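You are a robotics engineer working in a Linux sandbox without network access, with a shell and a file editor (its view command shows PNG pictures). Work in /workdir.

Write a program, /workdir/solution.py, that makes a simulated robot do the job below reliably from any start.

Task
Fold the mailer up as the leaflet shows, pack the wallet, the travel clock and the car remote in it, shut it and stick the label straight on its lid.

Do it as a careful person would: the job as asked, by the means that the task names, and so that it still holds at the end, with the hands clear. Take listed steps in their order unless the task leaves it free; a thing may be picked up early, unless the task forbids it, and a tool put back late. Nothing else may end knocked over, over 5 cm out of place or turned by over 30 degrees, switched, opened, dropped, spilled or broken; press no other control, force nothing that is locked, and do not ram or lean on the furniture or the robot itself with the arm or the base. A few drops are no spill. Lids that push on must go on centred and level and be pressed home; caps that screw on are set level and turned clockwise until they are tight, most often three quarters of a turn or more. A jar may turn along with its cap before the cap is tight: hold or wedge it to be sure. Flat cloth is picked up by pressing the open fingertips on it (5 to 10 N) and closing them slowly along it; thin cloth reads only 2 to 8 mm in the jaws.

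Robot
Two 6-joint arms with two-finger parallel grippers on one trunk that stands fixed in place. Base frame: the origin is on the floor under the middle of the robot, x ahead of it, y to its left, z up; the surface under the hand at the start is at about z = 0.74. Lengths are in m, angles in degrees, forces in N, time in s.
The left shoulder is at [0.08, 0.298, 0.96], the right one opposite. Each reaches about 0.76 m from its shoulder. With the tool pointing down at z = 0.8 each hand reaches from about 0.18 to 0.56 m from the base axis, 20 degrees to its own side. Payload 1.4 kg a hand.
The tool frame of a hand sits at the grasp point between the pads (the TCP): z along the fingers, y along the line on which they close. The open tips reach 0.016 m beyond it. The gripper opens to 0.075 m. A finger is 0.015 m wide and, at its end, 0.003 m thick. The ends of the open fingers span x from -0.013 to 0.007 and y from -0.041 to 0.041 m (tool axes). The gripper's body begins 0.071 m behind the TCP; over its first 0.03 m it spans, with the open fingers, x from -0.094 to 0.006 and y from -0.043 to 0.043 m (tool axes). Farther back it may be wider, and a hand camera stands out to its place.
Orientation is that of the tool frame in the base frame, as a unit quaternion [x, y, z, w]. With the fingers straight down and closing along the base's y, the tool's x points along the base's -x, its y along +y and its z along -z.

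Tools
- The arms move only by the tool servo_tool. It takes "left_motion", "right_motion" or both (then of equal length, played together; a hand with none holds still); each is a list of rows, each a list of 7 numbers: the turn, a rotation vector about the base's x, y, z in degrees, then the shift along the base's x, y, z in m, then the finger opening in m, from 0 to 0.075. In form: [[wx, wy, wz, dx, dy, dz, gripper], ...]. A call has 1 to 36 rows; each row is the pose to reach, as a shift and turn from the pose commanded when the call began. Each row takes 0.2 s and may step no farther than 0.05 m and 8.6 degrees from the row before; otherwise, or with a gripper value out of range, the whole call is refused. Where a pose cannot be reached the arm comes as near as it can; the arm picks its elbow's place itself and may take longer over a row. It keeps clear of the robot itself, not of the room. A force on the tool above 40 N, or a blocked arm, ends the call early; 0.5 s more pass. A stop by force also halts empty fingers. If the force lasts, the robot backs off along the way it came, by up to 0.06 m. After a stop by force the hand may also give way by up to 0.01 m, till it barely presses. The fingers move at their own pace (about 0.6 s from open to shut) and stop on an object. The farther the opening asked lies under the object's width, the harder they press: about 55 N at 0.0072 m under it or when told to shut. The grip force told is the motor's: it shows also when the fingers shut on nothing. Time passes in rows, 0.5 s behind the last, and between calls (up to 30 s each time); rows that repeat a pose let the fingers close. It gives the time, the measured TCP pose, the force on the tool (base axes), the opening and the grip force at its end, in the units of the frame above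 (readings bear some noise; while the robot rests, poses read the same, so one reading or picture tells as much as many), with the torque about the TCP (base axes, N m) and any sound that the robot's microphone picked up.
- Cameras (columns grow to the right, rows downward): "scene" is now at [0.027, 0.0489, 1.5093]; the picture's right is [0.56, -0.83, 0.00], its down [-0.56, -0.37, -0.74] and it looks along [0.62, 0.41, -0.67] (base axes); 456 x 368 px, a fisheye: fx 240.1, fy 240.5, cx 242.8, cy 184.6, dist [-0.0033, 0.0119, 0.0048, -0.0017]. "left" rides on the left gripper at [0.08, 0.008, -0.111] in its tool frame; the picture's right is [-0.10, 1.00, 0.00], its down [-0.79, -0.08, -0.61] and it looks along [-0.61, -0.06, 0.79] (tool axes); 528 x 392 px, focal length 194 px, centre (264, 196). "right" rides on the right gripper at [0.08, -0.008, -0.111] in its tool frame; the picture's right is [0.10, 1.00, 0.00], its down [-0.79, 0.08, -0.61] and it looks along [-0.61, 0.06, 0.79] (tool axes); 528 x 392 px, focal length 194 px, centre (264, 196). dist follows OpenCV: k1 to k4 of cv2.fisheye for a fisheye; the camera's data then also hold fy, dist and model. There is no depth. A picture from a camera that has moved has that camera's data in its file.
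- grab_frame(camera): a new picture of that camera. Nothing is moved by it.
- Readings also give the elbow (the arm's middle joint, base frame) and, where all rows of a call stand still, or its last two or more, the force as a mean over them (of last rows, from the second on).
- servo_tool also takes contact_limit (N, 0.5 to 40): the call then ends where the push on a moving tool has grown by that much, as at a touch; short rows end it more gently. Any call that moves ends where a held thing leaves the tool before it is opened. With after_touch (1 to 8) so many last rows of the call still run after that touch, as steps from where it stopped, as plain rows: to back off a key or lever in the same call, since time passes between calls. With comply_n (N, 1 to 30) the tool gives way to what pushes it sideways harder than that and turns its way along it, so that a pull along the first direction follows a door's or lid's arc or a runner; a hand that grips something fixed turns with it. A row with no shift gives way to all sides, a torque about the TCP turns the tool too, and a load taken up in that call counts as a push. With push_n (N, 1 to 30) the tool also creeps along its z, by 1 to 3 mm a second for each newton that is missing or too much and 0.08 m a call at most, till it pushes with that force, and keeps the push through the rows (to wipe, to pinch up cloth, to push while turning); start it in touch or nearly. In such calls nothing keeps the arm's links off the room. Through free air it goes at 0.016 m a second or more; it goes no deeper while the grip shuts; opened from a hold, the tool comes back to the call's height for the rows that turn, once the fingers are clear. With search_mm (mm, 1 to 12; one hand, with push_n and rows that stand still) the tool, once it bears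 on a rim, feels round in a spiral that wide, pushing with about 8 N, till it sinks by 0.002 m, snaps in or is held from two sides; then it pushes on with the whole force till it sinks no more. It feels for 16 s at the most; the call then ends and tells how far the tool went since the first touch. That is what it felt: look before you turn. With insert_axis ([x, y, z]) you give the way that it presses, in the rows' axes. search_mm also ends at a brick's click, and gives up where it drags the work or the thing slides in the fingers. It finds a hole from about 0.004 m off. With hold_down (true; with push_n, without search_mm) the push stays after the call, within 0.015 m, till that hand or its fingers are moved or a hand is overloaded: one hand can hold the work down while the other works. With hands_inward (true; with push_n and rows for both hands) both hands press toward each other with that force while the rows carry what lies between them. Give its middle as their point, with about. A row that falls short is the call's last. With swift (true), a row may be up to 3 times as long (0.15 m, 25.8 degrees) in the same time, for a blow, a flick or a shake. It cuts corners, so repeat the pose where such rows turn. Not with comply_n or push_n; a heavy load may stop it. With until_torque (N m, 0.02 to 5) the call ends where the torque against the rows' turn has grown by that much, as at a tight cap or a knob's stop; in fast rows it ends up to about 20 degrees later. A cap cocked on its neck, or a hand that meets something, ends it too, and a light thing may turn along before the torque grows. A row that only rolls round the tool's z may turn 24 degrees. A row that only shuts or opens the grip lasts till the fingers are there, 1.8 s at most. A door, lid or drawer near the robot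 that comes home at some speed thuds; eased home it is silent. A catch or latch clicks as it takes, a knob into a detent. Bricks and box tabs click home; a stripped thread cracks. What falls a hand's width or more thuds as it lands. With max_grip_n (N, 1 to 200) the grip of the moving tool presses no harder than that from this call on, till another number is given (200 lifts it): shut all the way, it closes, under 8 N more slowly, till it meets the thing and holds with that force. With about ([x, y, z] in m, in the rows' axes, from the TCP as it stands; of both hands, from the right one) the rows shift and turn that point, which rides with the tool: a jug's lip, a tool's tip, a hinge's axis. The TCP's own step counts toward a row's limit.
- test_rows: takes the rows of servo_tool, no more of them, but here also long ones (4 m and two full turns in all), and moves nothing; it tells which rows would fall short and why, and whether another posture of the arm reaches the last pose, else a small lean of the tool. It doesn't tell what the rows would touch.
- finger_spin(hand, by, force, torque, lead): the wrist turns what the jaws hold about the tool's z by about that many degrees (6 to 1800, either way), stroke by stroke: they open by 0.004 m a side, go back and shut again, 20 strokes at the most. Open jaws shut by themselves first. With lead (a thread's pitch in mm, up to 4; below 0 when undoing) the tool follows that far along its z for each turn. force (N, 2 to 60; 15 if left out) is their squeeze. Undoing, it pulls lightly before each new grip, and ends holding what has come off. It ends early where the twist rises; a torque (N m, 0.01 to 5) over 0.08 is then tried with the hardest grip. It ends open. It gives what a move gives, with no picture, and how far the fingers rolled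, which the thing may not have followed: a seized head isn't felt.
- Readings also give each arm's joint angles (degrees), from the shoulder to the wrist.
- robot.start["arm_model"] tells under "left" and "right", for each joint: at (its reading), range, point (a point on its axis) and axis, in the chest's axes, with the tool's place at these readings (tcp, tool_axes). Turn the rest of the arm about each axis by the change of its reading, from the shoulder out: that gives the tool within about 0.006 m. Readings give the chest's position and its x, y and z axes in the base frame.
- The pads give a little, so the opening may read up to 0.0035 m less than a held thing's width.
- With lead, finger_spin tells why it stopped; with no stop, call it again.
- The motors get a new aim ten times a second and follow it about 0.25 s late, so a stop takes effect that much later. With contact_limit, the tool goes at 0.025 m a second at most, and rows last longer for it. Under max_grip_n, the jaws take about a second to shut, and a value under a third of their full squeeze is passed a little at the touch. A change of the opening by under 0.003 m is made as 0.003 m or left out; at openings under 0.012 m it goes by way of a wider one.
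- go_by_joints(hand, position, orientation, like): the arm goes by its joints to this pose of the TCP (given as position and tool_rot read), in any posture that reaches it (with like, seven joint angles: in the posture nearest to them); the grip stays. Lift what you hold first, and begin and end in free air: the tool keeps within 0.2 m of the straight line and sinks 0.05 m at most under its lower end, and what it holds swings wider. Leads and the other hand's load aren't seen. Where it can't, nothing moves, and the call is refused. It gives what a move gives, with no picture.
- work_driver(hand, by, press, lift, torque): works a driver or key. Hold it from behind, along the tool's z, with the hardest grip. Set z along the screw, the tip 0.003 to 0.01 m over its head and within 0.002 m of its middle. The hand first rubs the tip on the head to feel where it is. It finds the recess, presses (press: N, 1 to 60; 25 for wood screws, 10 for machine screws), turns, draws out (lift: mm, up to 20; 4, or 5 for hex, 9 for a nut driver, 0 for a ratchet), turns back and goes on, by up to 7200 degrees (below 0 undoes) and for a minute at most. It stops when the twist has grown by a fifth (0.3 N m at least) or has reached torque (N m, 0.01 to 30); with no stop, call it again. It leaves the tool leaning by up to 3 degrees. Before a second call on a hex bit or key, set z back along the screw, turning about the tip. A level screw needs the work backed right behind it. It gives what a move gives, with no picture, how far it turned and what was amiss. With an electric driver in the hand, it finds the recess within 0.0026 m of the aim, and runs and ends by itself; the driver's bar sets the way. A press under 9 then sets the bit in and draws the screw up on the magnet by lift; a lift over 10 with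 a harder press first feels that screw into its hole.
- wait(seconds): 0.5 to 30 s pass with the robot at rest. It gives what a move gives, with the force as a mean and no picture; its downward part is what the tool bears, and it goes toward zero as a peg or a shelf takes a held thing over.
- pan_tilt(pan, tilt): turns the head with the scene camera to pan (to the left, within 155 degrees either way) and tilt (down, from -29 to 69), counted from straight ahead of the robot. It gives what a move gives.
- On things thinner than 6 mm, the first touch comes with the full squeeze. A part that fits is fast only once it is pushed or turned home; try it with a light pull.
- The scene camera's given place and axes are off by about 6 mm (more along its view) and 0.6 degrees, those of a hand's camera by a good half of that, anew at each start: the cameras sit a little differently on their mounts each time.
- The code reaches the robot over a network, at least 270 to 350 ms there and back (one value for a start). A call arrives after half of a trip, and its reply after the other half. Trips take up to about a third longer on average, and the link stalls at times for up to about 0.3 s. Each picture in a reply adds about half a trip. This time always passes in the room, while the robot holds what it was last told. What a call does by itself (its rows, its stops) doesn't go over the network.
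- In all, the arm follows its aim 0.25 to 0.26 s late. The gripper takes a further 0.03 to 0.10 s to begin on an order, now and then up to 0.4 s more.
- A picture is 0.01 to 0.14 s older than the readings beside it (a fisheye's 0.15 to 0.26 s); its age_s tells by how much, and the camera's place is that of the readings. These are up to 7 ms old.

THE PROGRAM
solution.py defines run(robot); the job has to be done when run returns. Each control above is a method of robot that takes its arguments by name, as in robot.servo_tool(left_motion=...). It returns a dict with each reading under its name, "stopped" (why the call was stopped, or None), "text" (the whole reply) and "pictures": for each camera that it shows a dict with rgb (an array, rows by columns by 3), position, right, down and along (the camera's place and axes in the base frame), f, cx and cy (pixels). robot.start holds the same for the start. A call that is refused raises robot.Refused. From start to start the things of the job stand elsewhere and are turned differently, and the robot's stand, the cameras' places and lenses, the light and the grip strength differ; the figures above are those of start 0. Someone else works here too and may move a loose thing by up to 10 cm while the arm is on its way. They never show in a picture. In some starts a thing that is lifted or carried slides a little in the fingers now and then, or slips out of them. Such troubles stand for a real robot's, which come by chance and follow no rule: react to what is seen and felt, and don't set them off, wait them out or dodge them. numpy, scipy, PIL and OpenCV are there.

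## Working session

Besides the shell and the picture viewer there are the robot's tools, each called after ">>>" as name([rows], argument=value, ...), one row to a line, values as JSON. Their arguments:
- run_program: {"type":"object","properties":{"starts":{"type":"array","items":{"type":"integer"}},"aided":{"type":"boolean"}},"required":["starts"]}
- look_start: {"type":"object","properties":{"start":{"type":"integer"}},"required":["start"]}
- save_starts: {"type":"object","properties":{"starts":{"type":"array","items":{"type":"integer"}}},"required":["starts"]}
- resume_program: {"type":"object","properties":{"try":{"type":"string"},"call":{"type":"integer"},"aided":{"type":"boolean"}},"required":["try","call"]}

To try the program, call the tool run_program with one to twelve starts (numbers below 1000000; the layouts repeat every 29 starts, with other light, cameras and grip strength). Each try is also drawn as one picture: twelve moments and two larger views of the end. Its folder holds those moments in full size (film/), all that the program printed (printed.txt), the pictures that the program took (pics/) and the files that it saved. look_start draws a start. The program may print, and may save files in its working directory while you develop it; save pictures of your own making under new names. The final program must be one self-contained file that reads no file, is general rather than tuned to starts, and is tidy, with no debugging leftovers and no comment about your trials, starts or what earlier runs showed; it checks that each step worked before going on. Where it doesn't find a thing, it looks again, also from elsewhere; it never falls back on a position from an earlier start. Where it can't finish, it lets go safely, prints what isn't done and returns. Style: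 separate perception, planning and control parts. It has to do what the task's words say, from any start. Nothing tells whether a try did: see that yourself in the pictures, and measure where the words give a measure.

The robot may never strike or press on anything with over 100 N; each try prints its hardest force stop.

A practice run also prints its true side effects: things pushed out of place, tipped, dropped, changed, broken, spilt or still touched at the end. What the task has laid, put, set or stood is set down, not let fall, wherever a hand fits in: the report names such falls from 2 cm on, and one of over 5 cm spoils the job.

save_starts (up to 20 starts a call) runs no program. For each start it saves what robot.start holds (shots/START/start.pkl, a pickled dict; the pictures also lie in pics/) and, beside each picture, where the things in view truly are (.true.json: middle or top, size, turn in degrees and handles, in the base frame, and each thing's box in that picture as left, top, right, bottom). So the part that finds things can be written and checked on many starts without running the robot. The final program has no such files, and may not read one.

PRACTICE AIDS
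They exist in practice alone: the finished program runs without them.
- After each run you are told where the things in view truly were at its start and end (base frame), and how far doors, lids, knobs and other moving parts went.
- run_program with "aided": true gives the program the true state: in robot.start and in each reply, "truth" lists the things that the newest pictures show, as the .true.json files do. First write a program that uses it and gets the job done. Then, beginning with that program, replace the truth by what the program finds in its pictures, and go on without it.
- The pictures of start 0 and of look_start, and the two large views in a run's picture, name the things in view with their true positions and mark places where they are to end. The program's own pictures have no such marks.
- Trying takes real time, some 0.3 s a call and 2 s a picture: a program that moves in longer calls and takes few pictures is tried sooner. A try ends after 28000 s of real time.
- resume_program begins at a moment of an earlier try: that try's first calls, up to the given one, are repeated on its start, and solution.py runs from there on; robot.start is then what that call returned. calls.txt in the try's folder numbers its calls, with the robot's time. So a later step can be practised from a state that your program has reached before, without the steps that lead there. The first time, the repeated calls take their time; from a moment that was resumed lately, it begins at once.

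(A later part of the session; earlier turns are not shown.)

```bash
cd /workdir; wc -l src/*.py; ls dev; cat src/1_model.py
```

```text
   337 src/1_model.py
   424 src/2_perception.py
   720 src/3_planning.py
   240 src/4_control.py
   413 src/5_job.py
  2134 total
__pycache__
cal96.pkl
clear.py
d1.py
d2.py
devrun.py
dry.py
ear.py
ed.py
flatfit.py
geo.py
harness.py
kin.py
ld.py
lib0.py
lib1.py
lib2.py
lib3.py
lib4.py
lib5.py
lib6.py
looks.py
mk.sh
mock.py
opt.py
out.sh
p4.pkl
p4b.pkl
pp.py
r.sh
res.sh
s066.py
s_left.py
show.py
t1.py
t10.py
t11.py
t12.py
t13.py
t14.py
t15.py
t16.py
t17.py
t18.py
t19.py
t2.py
t20.py
t21.py
t22.py
t23.py
t24.py
t25.py
t3.py
t4.py
t5.py
t6.py
t7.py
t8.py
t9.py
u1.py
u2.py
u3.py
u4.py
u5.py
u6.py
u7.py
util.py
view.py
worlds
wrap.py
"""Folds the mailer, packs the wallet, the clock and the remote in it, shuts it and sticks the label on its lid.

Lengths are in mm, angles in degrees and forces in N. The world frame is the base frame raised to the table top, and
a pose on the table is (x, y, yaw). The mailer's own frame lies under the middle of its base, with x along its length
to the right and y toward the lid.

The parts of this file: models, perception, planning, control and the job itself.
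"""
import contextlib
import copy
import itertools
import re
from collections import namedtuple
from functools import partial

import cv2
import numpy as np
from scipy.ndimage import map_coordinates
from scipy.sparse.csgraph import dijkstra
from scipy.spatial.distance import cdist
from scipy.spatial.transform import Rotation

X, Y, Z = 0, 1, 2
RIGHT, LEFT = 1, -1
SIDES = (RIGHT, LEFT)
NAME = {RIGHT: 'right', LEFT: 'left'}
TABLE_TOP = np.array([0., 0., 740.])


class Trouble(Exception):
    """A step did not work."""


# ======================================================================================================================
# Models
# ======================================================================================================================

def rot(axis, angle):
    """Rotation matrices about a coordinate axis."""
    cos, sin = cs(angle)
    i, j = (axis + 1) % 3, (axis + 2) % 3
    R = np.zeros(np.shape(angle) + (3, 3))
    R[..., axis, axis] = 1
    R[..., i, i] = R[..., j, j] = cos
    R[..., j, i], R[..., i, j] = sin, -sin
    return R


def cs(angle):
    return np.array([np.cos(np.radians(angle)), np.sin(np.radians(angle))])


def bearing(x, y):
    return np.degrees(np.arctan2(y, x))


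def wrap(angle, period=360):
    return (angle + period / 2) % period - period / 2


def ramp(x, xs, ys):
    return float(np.interp(x, xs, ys))


def unit(v):
    return v / (np.linalg.norm(v, axis=-1, keepdims=True) + 1e-12)


def rotation(vector):
    return Rotation.from_rotvec(np.radians(vector)).as_matrix()


def turn_between(start, end):
    """The rotation vector that takes one set of axes to another."""
    return np.degrees(Rotation.from_matrix(end @ np.swapaxes(start, -1, -2)).as_rotvec())


def apply(R, v):
    return (R @ np.asarray(v, float)[..., None])[..., 0]


def frame(pose):
    """Axes and origin of poses on the table."""
    pose = np.asarray(pose, float)
    return rot(Z, pose[..., 2]), pose * [1, 1, 0]


def to_world(pose, points):
    R, t = frame(pose)
    return np.asarray(points, float) @ np.swapaxes(R, -1, -2) + (t if t.ndim == 1 else t[..., None, :])


def to_local(pose, points):
    R, t = frame(pose)
    return (np.asarray(points, float) - t) @ R


class Arm:
    """One arm's kinematics. The errors are the joints' offsets and the camera's and the shoulder's turn and shift."""

    JOINTS = (((0, 0, 0), Z), ((20, 0, 0), Y), ((0, 0, 264), Y), ((-60, 0, 245), Y), ((0, 0, 74), X), ((0, 0, 0), Z))
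    TOOL = np.array([44.3, 0, 166.2])
    LOW, HIGH = np.array([-148, -88, 20, -88, -88, -118]), np.array([148, 118, 175, 88, 88, 118])
    WEIGHTS = 9.81 * np.array([1.47, 0.98, 0.47, 0.4, 0.7])
    SAG = np.array([0, 0.05, 0.05, 0.48, 1.1, 1.1])            # degrees per N m, beyond the motors' readings
    GIVE = SAG + np.degrees(1 / np.array([80, 80, 80, 16, 11.5, 11]))
    CAMERA_TURN = {LEFT: (-28.47, -31.35, 91.76), RIGHT: (-30.6, -27.71, 81.09)}

    # The body as spheres (x, y, z, radius): of one finger, of the hand and of the links by their number.
    FINGER = np.array([(0, 1, 9, 8), (-6, 2, -3, 11), (-2, 4, -20, 12), (-19, 4, -20, 13), (-2, 7, -38, 14),
                       (-22, 7, -38, 14), (-42, 7, -41, 14), (-4, 12, -53, 16), (-30, 12, -53, 16),
                       (-58, 12, -53, 16), (-84, 12, -54, 15)], float)
    HAND = np.array([(x, y, -73, 19) for x in (-80, -55, -30, -5) for y in (-28, 0, 28)]
                    + [(-44, 0, z, 31) for z in (-100, -125, -150, -175)] + [(-82, 0, -96, 18), (83, 0, -116, 24)]
                    + [(x, 0, -116, 10) for x in (0, 16, 32, 48)], float)
    LINKS = {1: np.array([(0, 0, z, 45) for z in range(44, 265, 55)], float),
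             2: np.array([(-60, 0, z, 36) for z in range(0, 246, 35)], float),
             3: np.array([(0, -15, 0, 38), (0, 15, 0, 38), (-35, 0, 30, 28), (-35, 0, 74, 32), (-58, 0, 74, 32),
                          (-80, 0, 74, 32)], float)}

    def __init__(self, side, errors=np.zeros(18)):
        self.offsets = errors[:6]
        self.camera_axes = rotation(errors[6:9]) @ rotation(self.CAMERA_TURN[side])
        self.camera_place = [80, -8 * side, -111] + errors[9:12]
        self.base_axes = rotation(errors[12:15])
        self.base = [60, -300 * side, 220] + errors[15:]

    def links(self, q):
        """Axes and origin of each link, and last of the tool."""
        R, p, links = self.base_axes, self.base + np.zeros(q.shape[:-1] + (3,)), []
        for j, (offset, axis) in enumerate(self.JOINTS):
            p = p + apply(R, offset)
            R = R @ rot(axis, q[..., j])
            links.append((R, p))
        return links + [(R, p + apply(R, self.TOOL))]

    def tool(self, q):
        return self.links(q)[-1]

    def camera(self, q):
        R, p = self.tool(q)
        return R @ self.camera_axes, p + apply(R, self.camera_place)

    def solve(self, R, p):
        """Joint angles for poses of the tool. Where a pose is too far, the elbow comes out beyond its limit."""
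        wrist = (p - apply(R, self.TOOL) - self.base) @ self.base_axes
        swing = bearing(wrist[..., 0], wrist[..., 1])
        M = rot(Z, -swing) @ self.base_axes.T @ R
        pitch = bearing(M[..., 2, 2], M[..., 0, 2]) % 360
        ahead = np.hypot(wrist[..., 0], wrist[..., 1]) - 20 - 74 * cs(pitch)[1]
        up = wrist[..., 2] - 74 * cs(pitch)[0]
        upper, fore, span = 264, np.hypot(60, 245), np.hypot(ahead, up)
        bend = np.degrees(np.arccos(np.clip((span ** 2 - upper ** 2 - fore ** 2) / (2 * upper * fore), -1, 1)))
        shoulder = bearing(up, ahead) - bearing(upper + fore * cs(bend)[0], fore * cs(bend)[1])
        elbow = bend + bearing(245, 60)
        side_bend = -np.degrees(np.arcsin(np.clip(M[..., 1, 2], -1, 1)))
        roll = bearing(M[..., 1, 1], M[..., 1, 0])
        return np.stack([swing, shoulder, elbow, pitch - shoulder - elbow, side_bend, roll], -1)

    def slack(self, q):
        """How far the joints are from their ends."""
        return np.minimum(q - self.LOW, self.HIGH - q).min(-1)

    def torques(self, links, point, force, torque=0):
        """The joints' torques (N m) that go with a force at a point of the last link, and a torque on it."""
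        return np.stack([((np.cross(point - p, force) / 1000 + torque) * R[..., axis]).sum(-1)
                         for (R, p), (_, axis) in zip(links, self.JOINTS)], -1)

    def sag(self, q):
        """How far the arm's weight bends the links."""
        links = self.links(q)
        p = [origin for _, origin in links]
        middles = [(p[1] + p[2]) / 2, (p[2] + p[3]) / 2, (p[3] + p[4]) / 2, p[4], p[4] + apply(links[5][0], (5, 0, 80))]
        return self.SAG * sum(self.torques(links, middle, (0, 0, -weight)) * (np.arange(6) <= j + 1)
                              for j, (middle, weight) in enumerate(zip(middles, self.WEIGHTS)))

    def from_motors(self, motors):
        return motors + self.offsets + self.sag(motors)

    def to_motors(self, q):
        return q - self.offsets - self.sag(q - self.offsets)

    def spheres(self, q, grip, load=np.zeros((0, 4))):
        """Middles and radii of the spheres that cover the arm and what it holds."""
        links = self.links(q)
        finger = self.FINGER + [0, grip / 2, 0, 0]
        groups = [(links[j], balls) for j, balls in self.LINKS.items()]
        groups.append((links[-1], np.vstack([self.HAND, finger, finger * [1, -1, 1, 1], load])))
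        middles = [balls[:, :3] @ np.swapaxes(R, -1, -2) + p[..., None, :] for (R, p), balls in groups]
        return np.concatenate(middles, -2), np.concatenate([balls[:, 3] for _, balls in groups])

    def own_room(self, middles, radii):
        """How far the hand keeps from its own upper arm and shoulder, given the arm's spheres."""
        upper, first = len(self.LINKS[1]), sum(map(len, self.LINKS.values()))
        hand = middles[..., first:, :]
        to_upper = (np.linalg.norm(hand[..., None, :] - middles[..., None, :upper, :], axis=-1) - radii[:upper]).min(-1)
        to_shoulder = np.linalg.norm(hand - self.base + [0, 0, 10], axis=-1) - 64
        return (np.minimum(to_upper, to_shoulder) - radii[first:] - 4).min(-1)


class Solid:
    """A convex prism with points along its edges. A shape is a list of (solid, axes, origin)."""

    def __init__(self, outline, bottom, top, spacing=5):
        count = len(outline)
        self.outline = np.array(outline, float)
        self.corners = np.array([(x, y, z) for z in (top, bottom) for x, y in outline], float)
        low, high = self.corners.min(0), self.corners.max(0)
        self.middle, self.half = (low + high) / 2, (high - low) / 2
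        ends = [(base + i, base + (i + 1) % count) for base in (0, count) for i in range(count)]
        ends += [(i, i + count) for i in range(count) if top - bottom > 2 * spacing]
        self.starts, finishes = self.corners[np.array(ends).T]
        self.tangents = unit(finishes - self.starts)
        counts = (np.linalg.norm(finishes - self.starts, axis=1) / spacing).astype(int)
        self.edge_of = np.repeat(np.arange(len(ends)), counts)
        along = np.concatenate([(np.arange(n) + 0.5) / max(n, 1) for n in counts])[:, None]
        self.points = self.starts[self.edge_of] * (1 - along) + finishes[self.edge_of] * along

    def distance(self, points):
        """Signed distance of points in the solid's frame from the box around it."""
        beyond = np.abs(points - self.middle) - self.half
        return np.linalg.norm(np.maximum(beyond, 0), axis=-1) + np.minimum(beyond.max(-1), 0)


def rectangle(x0, x1, y0, y1):
    return [(x0, y0), (x1, y0), (x1, y1), (x0, y1)]


def block(width, length, height, bottom=0, spacing=5):
    return Solid(rectangle(-width / 2, width / 2, -length / 2, length / 2), bottom, bottom + height, spacing)


def moved(shape, R, t):
    return [(solid, R @ axes, R @ origin + t) for solid, axes, origin in shape]


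def alone(solid, axes=np.eye(3), origin=(0, 0, 0)):
    return [(solid, axes, np.array(origin, float))]


def corners_of(shape):
    return np.concatenate([solid.corners @ R.T + t for solid, R, t in shape])


def edge_points(shape, every):
    return np.concatenate([solid.points[::every] @ R.T + t for solid, R, t in shape])


Panel = namedtuple('Panel', 'parent hinge axis sense solid')
BOARD = 3


def part(side, name):
    return f'{NAME[side]} {name}'


def mailer_panels():
    """The panels of the flat blank, each after the one on which it hinges."""
    def panel(parent, hinge, axis, sense, outline):
        return Panel(parent, np.array([*hinge, BOARD / 2]), axis, sense, Solid(outline, 0, BOARD))

    tuck = [(83, 215), (83, 260), (77, 274.5), (63, 280.5)]
    ear = np.array([(95, 52.5), (140.6, 57), (140.6, 102.5), (115.6, 117.2), (95, 118.7)])
    wing = np.array([(87, 123), (110, 128.2), (130.3, 142.2), (149.6, 163.5), (149.6, 186.9), (87, 209)])
    inner = np.array([(176, -46.6), (246.2, -43.6), (246.2, 43.6), (176, 46.6)])
    panels = {'base': panel(None, (0, 0), X, 0, rectangle(-98, 98, -49, 49)),
              'front': panel('base', (0, -49), X, -1, rectangle(-95, 95, -120.7, -49)),
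              'back': panel('base', (0, 49), X, 1, rectangle(-95, 95, 49, 120)),
              'lid': panel('back', (0, 120), X, 1, rectangle(-87, 87, 120, 215)),
              'tuck': panel('lid', (0, 215), X, 1, tuck + [(-x, y) for x, y in tuck[::-1]])}
    for side in SIDES:
        for name, parent, x, outline in (('front ear', 'front', 95, ear * [1, -1]),
                                         ('back ear', 'back', 95, ear),
                                         ('wing', 'lid', 87, wing),
                                         ('outer', 'base', 98, np.array(rectangle(98, 170, -50.9, 50.9))),
                                         ('top', part(side, 'outer'), 170, np.array(rectangle(170, 176, -47, 47))),
                                         ('inner', part(side, 'top'), 176, inner)):
            panels[part(side, name)] = panel(parent, (side * x, 0), Y, -side, outline * [side, 1])
    return panels


PANELS = mailer_panels()


def panel_frames(folds):
    frames = {'base': (np.eye(3), np.zeros(3))}
    for name, panel in PANELS.items():
        if panel.parent:
            R, t = frames[panel.parent]
            fold = rot(panel.axis, panel.sense * folds.get(name, 0))
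            frames[name] = R @ fold, R @ (panel.hinge - fold @ panel.hinge) + t
    return frames


def mailer_shape(folds):
    return [(PANELS[name].solid, R, t) for name, (R, t) in panel_frames(folds).items()]


ITEM_SIZES = {'remote': (34, 68, 16), 'clock': (50, 72, 16), 'wallet': (56, 92, 16)}
FEEDER_HEIGHT = 75
SHAPES = {**{name: alone(block(*size, spacing=3)) for name, size in ITEM_SIZES.items()},
          'feeder': alone(block(120, 118, FEEDER_HEIGHT), origin=(0, 48, 0)),
          'label': alone(block(62, 70, 0.3, FEEDER_HEIGHT, spacing=2))}
TRUNK = alone(Solid(rectangle(-150, 164, -450, 450), 55, 152, 500)) + alone(block(70, 70, 700, 150, 500))


class World:
    """What is known of the things: the table's outline, their poses and the mailer's folds."""

    def __init__(self):
        self.table = np.array(rectangle(150, 900, -750, 750), float)
        self.leaflet = []
        self.poses = {}
        self.folds = {name: 0. for name in PANELS if name != 'base'}
        self.loose = set()                  # the folds that are creased and free to spring

    def shape(self, name, pose=None):
        shape = mailer_shape(self.folds) if name == 'mailer' else SHAPES[name]
        return moved(shape, *frame(self.poses[name] if pose is None else pose))

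    def furniture(self):
        """What is to stay untouched: the trunk, the room beyond the table's far sides, the feeder and the leaflet."""
        (_, right), (far, left) = self.table.min(0), self.table.max(0)
        wall = block(2000, 2000, 1000, spacing=2000)
        walls = [(wall, np.eye(3), np.array([x, y, 0.])) for x, y in ((far + 1020, 0), (0, left + 1020), (0, right - 1020))]
        return TRUNK + walls + self.leaflet + sum((self.shape(name) for name in ('feeder', 'label') if name in self.poses), [])

    def obstacles(self, but=()):
        loose = [name for name in ('mailer', *ITEM_SIZES) if name in self.poses and name not in but]
        return self.furniture() + sum((self.shape(name) for name in loose), [])

    def inside_table(self, points):
        """How far points lie within the table's outline."""
        along = unit(np.roll(self.table, -1, 0) - self.table)
        inward = along[:, ::-1] * [-1, 1]
        inward *= np.sign(((self.table.mean(0) - self.table) * inward).sum(1))[:, None]
        return (np.asarray(points)[..., :2] @ inward.T - (self.table * inward).sum(1)).min(-1)
```

```bash
cd /workdir; cat src/3_planning.py
```

```text
# ======================================================================================================================
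# Planning
# ======================================================================================================================

def stance(forward, lean=0, yaw=0, heading=0):
    """Tool axes. With all angles 0 the fingers point down and close along x, and the camera is toward -y. The tool is
    turned by yaw, leant to +x, its tips are swung to +y, and the whole is turned by heading."""
    return rot(Z, heading) @ rot(X, forward) @ rot(Y, lean) @ rot(Z, yaw + 90) @ np.diag([-1., 1, -1])


class Aim:
    """A waypoint of a hand: where a point of the tool is to be, the tool's axes, the opening and the force to exert.

    The tool's point lies between the tips, or on the inner face of finger 1 or -1, edge toward the camera and depth
    behind the tips. The way to it is made at pace mm a row, and it is held for dwell rows. At a firm waypoint the
    force is corrected till the point is really there.
    """

    def __init__(self, point, axes, grip=0, force=(0, 0, 0), finger=0, edge=0, depth=0, torque=(0, 0, 0), pace=10, dwell=0):
        self.point, self.axes, self.grip = np.array(point, float), axes, grip
        self.force, self.torque = np.array(force, float), np.array(torque, float)
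        self.at = np.array([edge, finger * grip / 2, 16 - depth], float)
        self.pace, self.dwell, self.firm = pace, dwell, False

    def but(self, **changes):
        changed = copy.copy(self)
        changed.__dict__.update(changes)
        return changed

    def shifted(self, shift, **changes):
        return self.but(point=self.point + shift, **changes)

    def for_side(self, side):
        """The same waypoint for the right hand, and its mirror image for the left."""
        mirror, swap = np.array([side, 1, 1]), np.array([1, side, 1])
        return self.but(point=mirror * self.point, axes=mirror[:, None] * self.axes * swap, at=swap * self.at,
                        force=mirror * self.force, torque=side * mirror * self.torque)

    def moved(self, R, t):
        return self.but(point=apply(R, self.point) + t, axes=R @ self.axes, force=apply(R, self.force),
                        torque=apply(R, self.torque))

    def placed(self, pose):
        return self.moved(*frame(pose))

    def drawn_back(self, distance, **changes):
        return self.shifted(-distance * self.axes[..., 2], **changes)

    @property
    def tool(self):
        return self.axes, self.point - apply(self.axes, self.at)


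def placed(aims, side, pose):
    return [aim.for_side(side).placed(pose) for aim in aims]


def pose_change(start, end):
    change = np.array(end, float) - start
    change[..., 2] = wrap(change[..., 2])
    return change


def poses_between(start, end):
    return np.linspace(start, end, 2 + int(np.linalg.norm((end - start) * POSE_WEIGHTS) / 20))[1:]


def parked(side):
    return Aim((200, -500 * side, 265), stance(0, 0, -40 * side, -90), 75, dwell=2)


def sweep(make, start, stop, step=5, pace=10, dwell=0):
    """The waypoints that a function makes for evenly spaced values."""
    values = np.linspace(start, stop, int(np.ceil(abs(stop - start) / step)) + 1)
    return [make(value).but(pace=pace, dwell=dwell * (value == stop)) for value in values]


def overfold(make, start, peak, pace):
    """The waypoints that push a fold to a peak past its place, as it springs back."""
    *way, last = sweep(make, start, peak, pace=pace, dwell=3)
    return [*way, last.but(firm=True)]


# ---- Room and routes -------------------------------------------------------------------------------------------------

def clearance(middles, radii, shape):
    """How far sets of spheres keep from a shape."""
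    return np.min([(solid.distance((middles - t) @ R) - radii).min(-1) for solid, R, t in shape], axis=0)


def room_for(arm, aim, obstacles):
    """The room (mm) that waypoints leave to the obstacles and to the ends of the arm's joints."""
    q = arm.solve(*aim.tool)
    pushed = q + arm.GIVE * arm.torques(arm.links(q), aim.point, aim.force, aim.torque)
    spheres = arm.spheres(q, aim.grip)
    return np.min([3 * arm.slack(q), 3 * arm.slack(pushed), clearance(*spheres, obstacles), arm.own_room(*spheres)], axis=0)


def find_route(start, goal, samples, room, weights, margin):
    """The shortest way over sample points on which room() keeps a margin, or what it has near the two ends."""
    ends = np.array([start, goal], float)
    allowed = np.minimum(room(ends) - 2, margin)

    def free(points):
        return room(points) >= np.minimum(margin, (allowed + 0.12 * cdist(points * weights, ends * weights)).min(1))

    def passable(a, b):
        return free(np.linspace(a, b, 3 + int(np.linalg.norm((b - a) * weights) / 12))).all()

    if passable(*ends):
        return ends
    nodes = np.vstack([ends, samples[free(samples)]])
    lengths = cdist(nodes * weights, nodes * weights) + 40
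    checked = set()
    for _ in range(400):
        _, previous = dijkstra(lengths, indices=1, return_predecessors=True)
        if previous[0] < 0:
            break
        route = [0]
        while route[-1] != 1:
            route.append(previous[route[-1]])
        for a, b in zip(route, route[1:]):
            if (a, b) not in checked and not passable(nodes[a], nodes[b]):
                lengths[a, b] = lengths[b, a] = np.inf
                break
            checked.add((a, b))
        else:
            return nodes[route]
    return None


def arm_route(hand, goal, grip, obstacles, other):
    """Joint angles by way of which a hand gets to a goal, clear of the obstacles, the table and the other arm."""
    other_middles, other_radii = other.spheres()

    def room(q):
        middles, radii = hand.arm.spheres(q, grip, hand.load)
        apart = cdist(middles.reshape(-1, 3), other_middles).reshape(*middles.shape[:2], -1) - other_radii
        return np.min([clearance(middles, radii, obstacles), (middles[..., 2] - radii).min(1), 8 * hand.arm.slack(q),
                       (apart.min(2) - radii).min(1), hand.arm.own_room(middles, radii)], axis=0)

    random = np.random.default_rng(0)
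    for margin, scatter in ((22, 14), (14, 22), (8, 10), (3, 18)):
        share = np.clip(random.uniform(-0.3, 1.3, (400, 1)), 0, 1)
        samples = hand.q + share * (goal - hand.q) + random.normal(0, scatter, (400, 6)) * random.uniform(0.3, 1.3, (400, 1))
        route = find_route(hand.q, goal, samples, room, np.array([7, 7, 6, 3.5, 3.5, 1.5]), margin)
        if route is not None:
            return route
    raise Trouble('a hand finds no free way')


# ---- Manoeuvres ------------------------------------------------------------------------------------------------------
# Each is a list of waypoints in the mailer's frame, written for the right hand. It begins in free air. A hold ends
# holding and is left by running it backward; the others end in free air.

def hold_far_outer_wall(press=16):
    def down(z):
        return Aim((-142, 10, z), stance(10, 35), edge=5)

    return [down(50), down(3), down(3).but(force=np.array([-3., 0, -press]), dwell=1)]


def prise_inner_wall(push=8):
    """A fingertip bears on the cut edge of the flat inner wall and takes it up by friction."""
    def edge(x, z, inward=0, down=0, **timing):
        return Aim((x, -22, z), stance(10, 10), 25, (-inward, 0, -down), finger=-1, edge=5, **timing)

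    def arc(angle, radius=70.2, effort=1):
        c, s = cs(angle)
        along, across = effort * ramp(angle, [30, 70], [push, 4]), effort * min(1.7, 0.16 * angle)
        return Aim((176 + radius * c, -22, 0.5 + radius * s), stance(10, 10 + 0.1 * angle), 25,
                   (-along * c - across * s, 0, across * c - along * s), finger=-1, edge=5)

    return [edge(256, 60), edge(256, 10), edge(256, 1), edge(256, 1, 0, 1.5, dwell=1), edge(249, 0, 2, 1.5, pace=3),
            edge(246, 0, 4, 3, pace=3, dwell=1), edge(246, 0, push, 3, dwell=4),
            *sweep(arc, 4, 40, 4, pace=4), *sweep(arc, 45, 100, pace=6, dwell=3),
            arc(100, effort=0), arc(100, 95, 0), Aim((215, -22, 115), stance(10, 10), 25, pace=15)]


def on_inner_wall(angle, forward=0, grip=0, radius=48, press=0, tilt=0, shift=(0, 0, 0), **timing):
    """The jaws round the inner wall, with the base tilted about its front (tilt > 0) or back hinge."""
    c, s = cs(angle)
    hinge, T = np.array([0, -49 if tilt > 0 else 49, 1.5]), rot(X, tilt)
    point = T @ ([175 + radius * c, 0, 2 + radius * s] - hinge) + hinge + shift
    return Aim(point, T @ rot(Y, 90 - angle) @ stance(forward), grip, (0, 0, -press), depth=16, **timing)


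def hold_inner_wall(angle, upright=90, press=2):
    steep = min(angle + 14, upright - 2)
    return [on_inner_wall(steep, grip=50, radius=110), on_inner_wall(steep, grip=50, dwell=2), on_inner_wall(steep, dwell=4),
            *sweep(lambda a: on_inner_wall(a, press=2), steep + 2, upright), on_inner_wall(upright, press=press, dwell=1)]


ANCHORED = 72                                                 # the inner wall's angle as it holds the blank down
TILTS = {'front': (80, -18, 1.0), 'back': (-75, 55, 1.2)}     # the tilt, the hands' lead and the slide per degree


def regrip_inner_wall(before, after):
    return [on_inner_wall(90, before, dwell=1), on_inner_wall(90, before, 12, dwell=2),
            on_inner_wall(90, after, 12, dwell=2), on_inner_wall(90, after, dwell=3)]


def tilt_base(wall):
    """Both hands tip the base over a long wall's hinge, which breaks that crease."""
    peak, lead, slide = TILTS[wall]

    def at(tilt, press):
        return on_inner_wall(90, lead, press=press, tilt=tilt, shift=(0, slide * tilt, 0))

    return [at(0, 0), *sweep(lambda t: at(t, 5), peak / 16, peak, dwell=3), *sweep(lambda t: at(t, 2), peak * 15 / 16, 0)]


def push_front_wall(angle, peak, x=-50):
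    """The shut fingertips push the front wall over from behind."""
    def at(a, effort=1, off=0):
        c, s = cs(a)
        force = effort * ramp(a, [40, 80, 145], [0.5, 3, 3.5])
        if a < 90:
            return Aim((x, -52 - 72 * c - 1.5 * s - off, 72 * s - 13.5), stance(18, 15, 90), force=(0, force, 0))
        return Aim((x, -49 - 57 * c - 4.5 * s, 1.5 + 57 * s - 3 * c), stance(18, 15, 90), force=(0, force * s, force * c))

    first = at(angle, 0, 15)
    return [first.shifted((0, 0, 85 - first.point[2])), first, at(angle, 0), *overfold(at, angle + 5, peak, 6),
            *sweep(lambda a: at(a, 0), peak - 5, 70, 10), Aim((x, -90, 130), stance(18, 15, 90), pace=20)]


def push_back_wall(angle, peak):
    """One finger, reaching in from the side behind the lid, pushes lid and back wall over."""
    def at(a, effort=1, x=62, off=0):
        c, s = cs(a)
        normal = np.array([0, -s, c])
        along = stance(ramp(a, [35, 90, 130, 155], [25, 0, 5, -8]), ramp(a, [35, 90, 145], [55, 55, 35]))[:, 2]
        closing = np.array([0, -cs(min(a, 135))[1], cs(min(a, 135))[0]])
        closing = unit(closing - along * (along @ closing))
        gap = 1.5 + off + (83 - x) * max(0, -along @ normal) / abs(along[0])
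        return Aim(np.array([x, 49 + 192 * c, 1.5 + 192 * s]) - gap * normal, np.stack([np.cross(closing, along), closing, along], 1),
                   50, effort * ramp(a, [35, 80, 145], [0.3, 1.2, 1.3]) * normal, finger=-1)

    return [at(angle, 0, 125, 16), at(angle, 0, off=16), at(angle, 0), *overfold(at, angle + 5, peak, 12),
            *sweep(lambda a: at(a, 0), peak - 5, 80, pace=15), at(80, 0, off=20), at(80, 0, 170, 20).but(pace=20)]


def hold_front_wall(angle, press=16):
    def at(a, grip, up=0, down=0, **timing):
        c, s = cs(a)
        return Aim((38 + up / 2, -49 - (32 + up) * c, 1.5 + (32 + up) * s), rot(X, 90 - a) @ stance(0, 28, 90), grip,
                   (0, 0, -down), **timing)

    return [at(angle, 30, 110, pace=20), at(angle, 30, dwell=3), at(angle, 0, dwell=3), at(90, 0, down=min(press, 4)),
            at(90, 0, down=press, dwell=1)]


def shut_tips():
    depth = np.arange(0, 50, 1.5)
    front, back = np.interp(depth, [0, 56], [-7, -52]), np.interp(depth, [0, 76], [6, 10])
    thickness = np.interp(depth, [0, 20, 40, 55], [3, 7, 12, 18])
    return np.concatenate([np.stack([x, k * thickness, -depth], 1) for x in (front, back, (front + back) / 2) for k in (1, -1)])


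def behind_panel(name, folds, spot, axes, force=0., off=0., inward=0.):
    """The shut fingers just touching a panel's outer face near a spot of the flat blank."""
    R, t = panel_frames(folds)[name]
    skin = shut_tips() @ axes.T @ R
    outline = np.float32(PANELS[name].solid.outline)
    over = np.array([cv2.pointPolygonTest(outline, tuple(map(float, p)), False) > 0 for p in skin[:, :2] + spot])
    over[0] = True
    return Aim(R @ [*spot, -skin[over, 2].max() - off] + t, axes, force=force * R[:, 2] - inward * R[:, 0])


def fold_front_ear(peak):
    """The shut fingers push the ear round from behind, while the other hand holds its wall."""
    def at(a, effort=1, up=38, off=0):
        axes = stance(*(ramp(a, [0, 60, 150], ys) for ys in ([28, 32, 25], [30, 30, 52], [-45, -45, -25])))
        return behind_panel('right front ear', {'front': 90, 'right front ear': a}, (132, -49 - up), axes,
                            effort * ramp(a, [0, 15, 150], [0, 1.8, 2.8]), off)

    return [at(0, up=100, off=15), at(0, off=12), *overfold(at, 5, peak, 5), *sweep(lambda a: at(a, 0), peak - 8, 70, 10),
            at(70, 0, up=100, off=10)]


def fold_back_ear(wall, peak, upright=105):
    """The same under the lid's wing. The back wall gives way to the push, forward as far as upright."""
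    def at(a, effort=1, off=0, lean=None):
        force = effort * ramp(a, [0, 15, 150], [0, 2, 3.1])
        heading, slant, yaw = (ramp(a, [0, 60, 150], ys) for ys in ([5, -62, -73], [50, 50, 37], [14, 15, 0]))
        folds = {'back': lean or min(wall + 7 * force * cs(a)[0], upright), 'right back ear': a}
        return behind_panel('right back ear', folds, (128, 94), stance(0, slant, yaw, heading), force, off)

    back = sweep(lambda a: at(a, 0, lean=wall - 15), peak - 8, 70, 10)
    return [at(0, off=14).drawn_back(70), at(0, off=14).but(dwell=1), *overfold(at, 5, peak, 5), *back, back[-1].drawn_back(80)]


def hoist_side(inner):
    """The jaws take the inner wall and draw the outer wall up by it, which breaks the outer wall's crease."""
    def at(outer, fold, grip=0, push=0, radius=48, **timing):
        (c, s), (c2, s2) = cs(outer), cs(outer + fold)
        return Aim((98 + 77 * c + radius * c2, 0, 2 + 77 * s + radius * s2), rot(Y, 90 - outer - fold) @ stance(35), grip,
                   (-push * c, 0, -push * s), depth=16, **timing)

    return [at(0, inner, 30, radius=110), at(0, inner, 30, dwell=2), at(0, inner, dwell=3),
            *sweep(lambda a: at(0, a), inner + 3, 80), *sweep(lambda a: at(a, 80), 5, 20),
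            *sweep(lambda a: at(a, 100 - a, push=3), 25, 70, dwell=3),
            *sweep(lambda a: at(a, ramp(a, [35, 65], [50, 35])), 65, 35), at(35, 50, 30, dwell=3), at(35, 50, 30, radius=110, pace=20)]
< truncated lines 306-468 >
...d.shifted((0, -8, 86 - t[2]), pace=15)
    return [over.shifted((0, -70, 25)), over.but(dwell=1), hold.but(pace=8, dwell=2), hold.but(grip=loose, dwell=3),
            over.but(grip=loose, pace=10), over.shifted((0, -70, 25), grip=loose, pace=20)]


def rake(axes, start, end):
    """A fingertip on top of an item draws it over the table."""
    top = Aim((*start[:2], 16), axes)
    pull = 2 * unit(np.r_[end[:2] - start[:2], 0])
    there = top.shifted(np.r_[end[:2] - start[:2], 0])
    return [top.shifted((0, 0, 35)), top, top.but(force=np.array([0, 0, -5.]), dwell=1), there.but(force=pull - [0, 0, 5], dwell=1),
            there, there.shifted((0, 0, 40))]


def peel_label():
    """In the label's frame: the jaws shut on its free end and lift it off the feeder."""
    def at(y, up, grip=0, **timing):
        return Aim((0, y, FEEDER_HEIGHT + up), stance(42, 0, 90), grip, **timing)

    return [at(-45, 60, 44, dwell=2), at(-25, 3, 44), at(-24, 1, 44, dwell=1), at(-24, 4, 24, dwell=2), at(-24, 6, 12, dwell=2),
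            at(-24, 7, dwell=3), at(-20, 25, pace=3), at(-20, 40, pace=3), at(-24, 80, pace=5)]


LABEL_SPOT = 15
LID_TOP = 74


def over_lid(y, z, grip=0, **how):
    return Aim((LABEL_SPOT, y, z), stance(58, 0, 90), grip, **how)


def lay_label():
    return [over_lid(-15, 160), over_lid(-15, 120, dwell=2), over_lid(-15, 106, pace=3), over_lid(-20, 96, pace=3),
            over_lid(-24, 86, pace=3), over_lid(-25, 80, pace=3, dwell=1)]


def leave_label():
    return [over_lid(-25, 80, 8, finger=1, dwell=3), over_lid(-47, 79, 8, finger=1, pace=3), over_lid(-75, 110, 8, finger=1)]


def dab(x, y, press):
    at = Aim((x, y, LID_TOP), stance(0, 35, 90))
    return [at.shifted((0, 0, 25), pace=15), at, at.but(force=np.array([0., 0, -press]), dwell=2)]


# ---- Where the work is done ------------------------------------------------------------------------------------------

USUAL_PLACE = np.array([410., 35, -90])
POSE_WEIGHTS = np.array([1, 1, 4])
Stage = namedtuple('Stage', 'outline rests waypoints')


def both(name, angle):
    return {part(side, name): angle for side in SIDES}


def landmarks(aims, spacing=22):
    """A few waypoints that stand for many: the outermost first, till every other one is near one of them."""
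    marks = np.array([np.r_[aim.tool[1], 90 * aim.axes.ravel(), 2 * aim.force, aim.grip / 2] for aim in aims])
    chosen = [np.linalg.norm(marks - marks.mean(0), axis=1).argmax()]
    while (apart := cdist(marks, marks[chosen]).min(1)).max() > spacing:
        chosen.append(apart.argmax())
    return [aims[n] for n in chosen]


def work_stages():
    """For each stage: points on the mailer's edges, the points that the table has to bear and the hands' waypoints."""
    def by(sides, *manoeuvres):
        return [(side, aim.for_side(side)) for aim in landmarks(sum(manoeuvres, [])) for side in sides]

    def stage(folds, rests, waypoints):
        return Stage(edge_points(mailer_shape(folds), 6), np.c_[rectangle(*rests), np.zeros(4)], waypoints)

    base, hold, raised = (-98, 98, -49, 49), hold_inner_wall(47), both('inner', 47)
    boxed = {name: 90 for name in PANELS if name not in ('lid', 'tuck', *both('wing', 0))}
    front = by(SIDES, hold_front_wall(80))
    stages = {'prise': stage({}, (-256, 256, -47, 47), by(SIDES, hold_far_outer_wall(), prise_inner_wall(), hold)),
              'front': stage(raised, (-95, 95, -66, 120), by(SIDES, hold, tilt_base('front'))),
              'back': stage({**raised, 'front': 35}, (-95, 95, -30, 120), by(SIDES, hold, tilt_base('back'))),
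              'walls': stage({**raised, 'front': 30, 'back': 25}, base, by([RIGHT], hold_inner_wall(47, ANCHORED, 12)) + by(SIDES, hold)
                             + by([LEFT], push_front_wall(35, 150), push_back_wall(30, 152)) + front)}
    for side in SIDES:
        stages[NAME[side]] = stage({**raised, 'front': 80, 'back': 80}, base, front + by(
            [side], fold_back_ear(85, 150), fold_front_ear(145), push_back_wall(60, 105), hoist_side(47), roll_side(),
            lean_on_roll(24), leave_roll()))
    packing = [(side, aim) for name, side in zip(PACKING, (RIGHT, LEFT, LEFT)) for aim in put_in_box(name, PACKING[name][2][0])]
    stages['pack'] = stage(boxed, base, packing + front)
    stages['shut'] = stage(boxed, base, by(SIDES, hold_tuck(), fold_wing(160)) + by([LEFT], hold_wing(83), dab(0, 22, 8)) + front
                           + by([RIGHT], crease_tuck(), fold_tuck(), lower_lid(), press_lid_home(), lay_label(), leave_label()))
    return stages


class Planner:
    """Chooses where the mailer and the items are to lie, and how they get there."""

    HUB = np.array([[0., 35, 0]])       # the point of the flat blank round which the fingers press to move it

    def __init__(self, world, hands):
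        self.world, self.hands = world, hands
        self.stages = work_stages()
        self.places = {}

    def room(self, side, aims, obstacles):
        return np.min([room_for(self.hands[side].arm, aim, obstacles) for aim in aims], axis=0)

    def stage_room(self, name, poses):
        stage, furniture = self.stages[name], self.world.furniture()
        room = np.minimum(clearance(to_world(poses, stage.outline), 0, furniture),
                          2 * self.world.inside_table(to_world(poses, stage.rests)).min(1))
        for side, aim in stage.waypoints:
            live = room > 0
            if live.any():
                room[live] = np.minimum(room[live], self.room(side, [aim.placed(poses[live])], furniture))
        return room.clip(max=24)

    def plan_places(self):
        """The mailer stays where it is from stage to stage, as long as that leaves room."""
        grid = np.array(list(itertools.product(range(335, 480, 15), range(-5, 240, 20), range(-114, -65, 8))), float)
        place = USUAL_PLACE
        for name in self.stages:
            if self.stage_room(name, place[None])[0] < 16:
                room = self.stage_room(name, grid)
                if room.max() <= 0:
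                    raise Trouble('there is no room to work on the table')
                ways = cdist(grid * POSE_WEIGHTS, [place * POSE_WEIGHTS, USUAL_PLACE * POSE_WEIGHTS]).sum(1)
                place = grid[np.argmax(np.where(room > 0, room - 0.02 * ways, -np.inf))]
            self.places[name] = place

    def is_placed(self, name):
        """Whether the mailer lies near enough to its place for a stage."""
        poses = np.array([self.world.poses['mailer'], self.places[name]])
        here, there = self.stage_room(name, poses)
        return here > max(min(there - 6, 10), 0) and np.linalg.norm(pose_change(*poses) * POSE_WEIGHTS) < 45

    def blank_route(self):
        """Closely spaced poses by which the flat blank gets to its first place."""
        start, furniture, outline = self.world.poses['mailer'], self.world.furniture(), self.stages['prise'].outline

        def room(poses):
            hub = to_world(poses, self.HUB)[:, 0]
            return np.min([clearance(to_world(poses, outline), 0, furniture), self.world.inside_table(hub) - 50,
                           540 - hub[:, 0], hub[:, 0] - 240, 260 - np.abs(hub[:, 1])], axis=0)

        change, random = pose_change(start, self.places['prise']), np.random.default_rng(0)
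        for margin, extra in itertools.product((20, 8), (0, -360 * np.sign(change[2]))):
            goal = start + change + [0, 0, extra]
            samples = start + random.uniform(0, 1, (300, 1)) * (goal - start) + random.normal(0, (70, 70, 15), (300, 3))
            route = find_route(start, goal, samples, room, POSE_WEIGHTS, margin)
            if route is not None:
                return np.vstack([start, *(poses_between(a, b) for a, b in zip(route, route[1:]))])
        raise Trouble('the blank cannot be brought to where it is to be folded')

    def drag_stroke(self, route):
        """The waypoints by which two fingertips take the blank along as much of a route as they can, and its pose then."""
        route = route[np.maximum.accumulate(np.abs(route[:, 2] - route[0, 2])) < 66]
        across = np.r_[cs(-90 - (route[:, 2].min() + route[:, 2].max()) / 2), 0]
        plans = {}
        for side in SIDES:
            points = to_world(route, self.HUB + 80 * side * across)[:, 0] + [0, 0, BOARD]
            axes = [stance(ramp(x, [230, 450, 620], [-10, 10, 40]), 25 * side, side * ramp(x, [230, 330], [50, 0]), -90) for x in points[:, 0]]
            ways = unit(np.diff(points, axis=0, prepend=points[:1]))
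            aims = [Aim(point, R, force=3.5 * way - [0, 0, 6], pace=12) for point, R, way in zip(points, axes, ways)]
            down, up = (aim.but(force=np.zeros(3)) for aim in (aims[0], aims[-1]))
            plans[side] = [down.shifted((0, 0, 40)), down, *aims, up.but(force=aims[0].force, dwell=2), up, up.shifted((0, 0, 40))]
        return plans, route[-1]

    def work_space(self, names, route):
        """Spheres that cover what the mailer and the hands take up low over the table in some stages and on a route."""
        clouds = [to_world(self.places[name], self.stages[name].outline) for name in names]
        clouds += [to_world(pose, self.stages['prise'].outline) for pose in route]
        balls = [np.c_[np.vstack(clouds), np.full(sum(map(len, clouds)), 10.)]]
        for name in names:
            for side, aim in self.stages[name].waypoints:
                arm = self.hands[side].arm
                balls.append(np.column_stack(arm.spheres(arm.solve(*aim.placed(self.places[name]).tool), aim.grip)))
        balls = np.vstack(balls)
        balls = balls[balls[:, 2] - balls[:, 3] < 35]
        return balls[:, :3], balls[:, 3]

    def grasps(self, name, pose, leads, obstacles, need=8):
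        """The grasps (side, lead, turn of the item's frame) that have room at a pose of an item, the best first."""
        found = []
        for side, (rank, lead), turn in itertools.product(SIDES, enumerate(leads), (0, 180)):
            room = self.room(side, take_up(grasp(name, lead).placed(pose + [0, 0, turn])), obstacles)
            if room > need:
                facing = cs(pose[2] + turn + 90) @ unit(pose[:2] - self.hands[side].arm.base[:2])
                found.append((min(room, 25) - rank + 6 * facing - side * pose[1] / 40, side, lead, turn))
        return [choice[1:] for choice in sorted(found, reverse=True)]

    def resting_place(self, name, side, lead, turn, space):
        """The nearest pose out of the way at which a grasp can set an item down, and from which it can be packed."""
        world, base = self.world, self.hands[side].arm.base
        poses = np.array([(x, y, bearing(x - base[0], y - base[1]) - 90 + twist)
                          for x in range(220, 600, 25) for y in -side * np.arange(100, 700, 25) for twist in (0, -30, 30)])
        others = world.obstacles(but=(name, 'mailer'))
        room = np.min([self.room(side, take_up(grasp(name, PACKING[name][2][0]).placed(poses)), others) - 10,
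                       self.room(side, take_up(grasp(name, lead).placed(poses)), others),
                       clearance(to_world(poses, edge_points(SHAPES[name], 4)), 0, others) - 30, world.inside_table(poses) - 60], axis=0)
        poses = poses[room > 10]
        order = np.argsort(np.linalg.norm(pose_change(world.poses[name] + [0, 0, turn], poses) * [1, 1, 0.7], axis=1))
        for margin in (45, 22):
            for pose in poses[order]:
                if clearance(*space, world.shape(name, pose)) > margin:
                    return pose
        return None

    def raking(self, name):
        """The hand and the waypoints that draw an item to where the jaws can take it, and its pose then."""
        start, obstacles = self.world.poses[name], self.world.obstacles(but=(name,))
        side = min(SIDES, key=lambda side: np.linalg.norm(start[:2] - self.hands[side].arm.base[:2]))
        heading = bearing(*(start[:2] - self.hands[side].arm.base[:2]))
        for margin, distance, swerve in itertools.product((10, -20), range(70, 280, 35), (0, -25, 25, -50, 50, -90, 90, 180)):
            end = start - np.r_[distance * cs(heading + swerve), 0]
            way = to_world(poses_between(start, end)[1:], edge_points(SHAPES[name], 4))
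            if (clearance(way, 0, obstacles).min() < margin or self.world.inside_table(end) < 60
                    or not self.grasps(name, end, ANY_LEAD, obstacles, 14)):
                continue
            for lead, yaw in itertools.product((15, 0, 30, 42, 52, 62), (0, 90, -90)):
                aims = rake(stance(lead, 0, yaw, heading - 90), start, end)
                if (lead < 50 or yaw) and self.room(side, aims, self.world.furniture()) > 5:
                    return side, aims, end
        raise Trouble(f'the {name} is out of reach')

    def calibration_views(self, side, count=8):
        """Views of the flat blank that between them tell most about an arm's errors, in a handy order."""
        arm, random = self.hands[side].arm, np.random.default_rng(1)
        spots = to_world(self.world.poses['mailer'], random.uniform((-70, -30, 0), (70, 110, 0), (600, 3)))
        forward, lean, yaw, height = random.uniform((-20, -25, -60, 130), (45, 50, 130, 230), (600, 4)).T
        axes = stance(forward, side * lean, side * yaw, -90)
        sight = axes @ [-0.2, 0, 0.98]
        points = spots + sight * (height / sight[:, 2])[:, None] - axes @ [50, 0, 0]
        views = [Aim((*point[:2], z), R, 75, depth=16, dwell=2) for point, z, R in zip(points, height, axes)]
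        batch = views[0].but(point=np.array([view.point for view in views]), axes=axes)
        usable = np.flatnonzero((self.room(side, [batch], self.world.obstacles()) > 25) & (sight[:, 2] < -0.6))
        q = arm.solve(*batch.tool)
        R, p = arm.camera(q[usable])
        nudged = [Arm(side, errors) for errors in np.diag(Calibration.ARM_SPREAD)]
        slopes = np.stack([np.hstack([5 * turn_between(R, R1), p1 - p])
                           for R1, p1 in (other.camera(q[usable] + other.offsets) for other in nudged)], -1)
        gains, known, chosen = np.swapaxes(slopes, 1, 2) @ slopes, np.eye(18), []
        for _ in range(min(count, len(usable))):
            best = np.linalg.slogdet(known + gains)[1].argmax()
            known, gains[best] = known + gains[best], 0
            chosen.append(usable[best])
        tour = [min(chosen, key=lambda n: sight[n, 2])] if chosen else []
        while len(tour) < len(chosen):
            tour.append(min((n for n in chosen if n not in tour), key=lambda n: np.abs(q[n] - q[tour[-1]]).max()))
        return [views[n] for n in tour]

    def watch_point(self, side):
        pose, obstacles = self.world.poses['mailer'], self.world.obstacles()
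        pose = np.r_[pose[:2], np.clip(wrap(pose[2] + 90), -15, 15) - 90]
        return next((aim for aim in placed(watch_points(), side, pose) if self.room(side, [aim], obstacles) > 12), parked(side))
```

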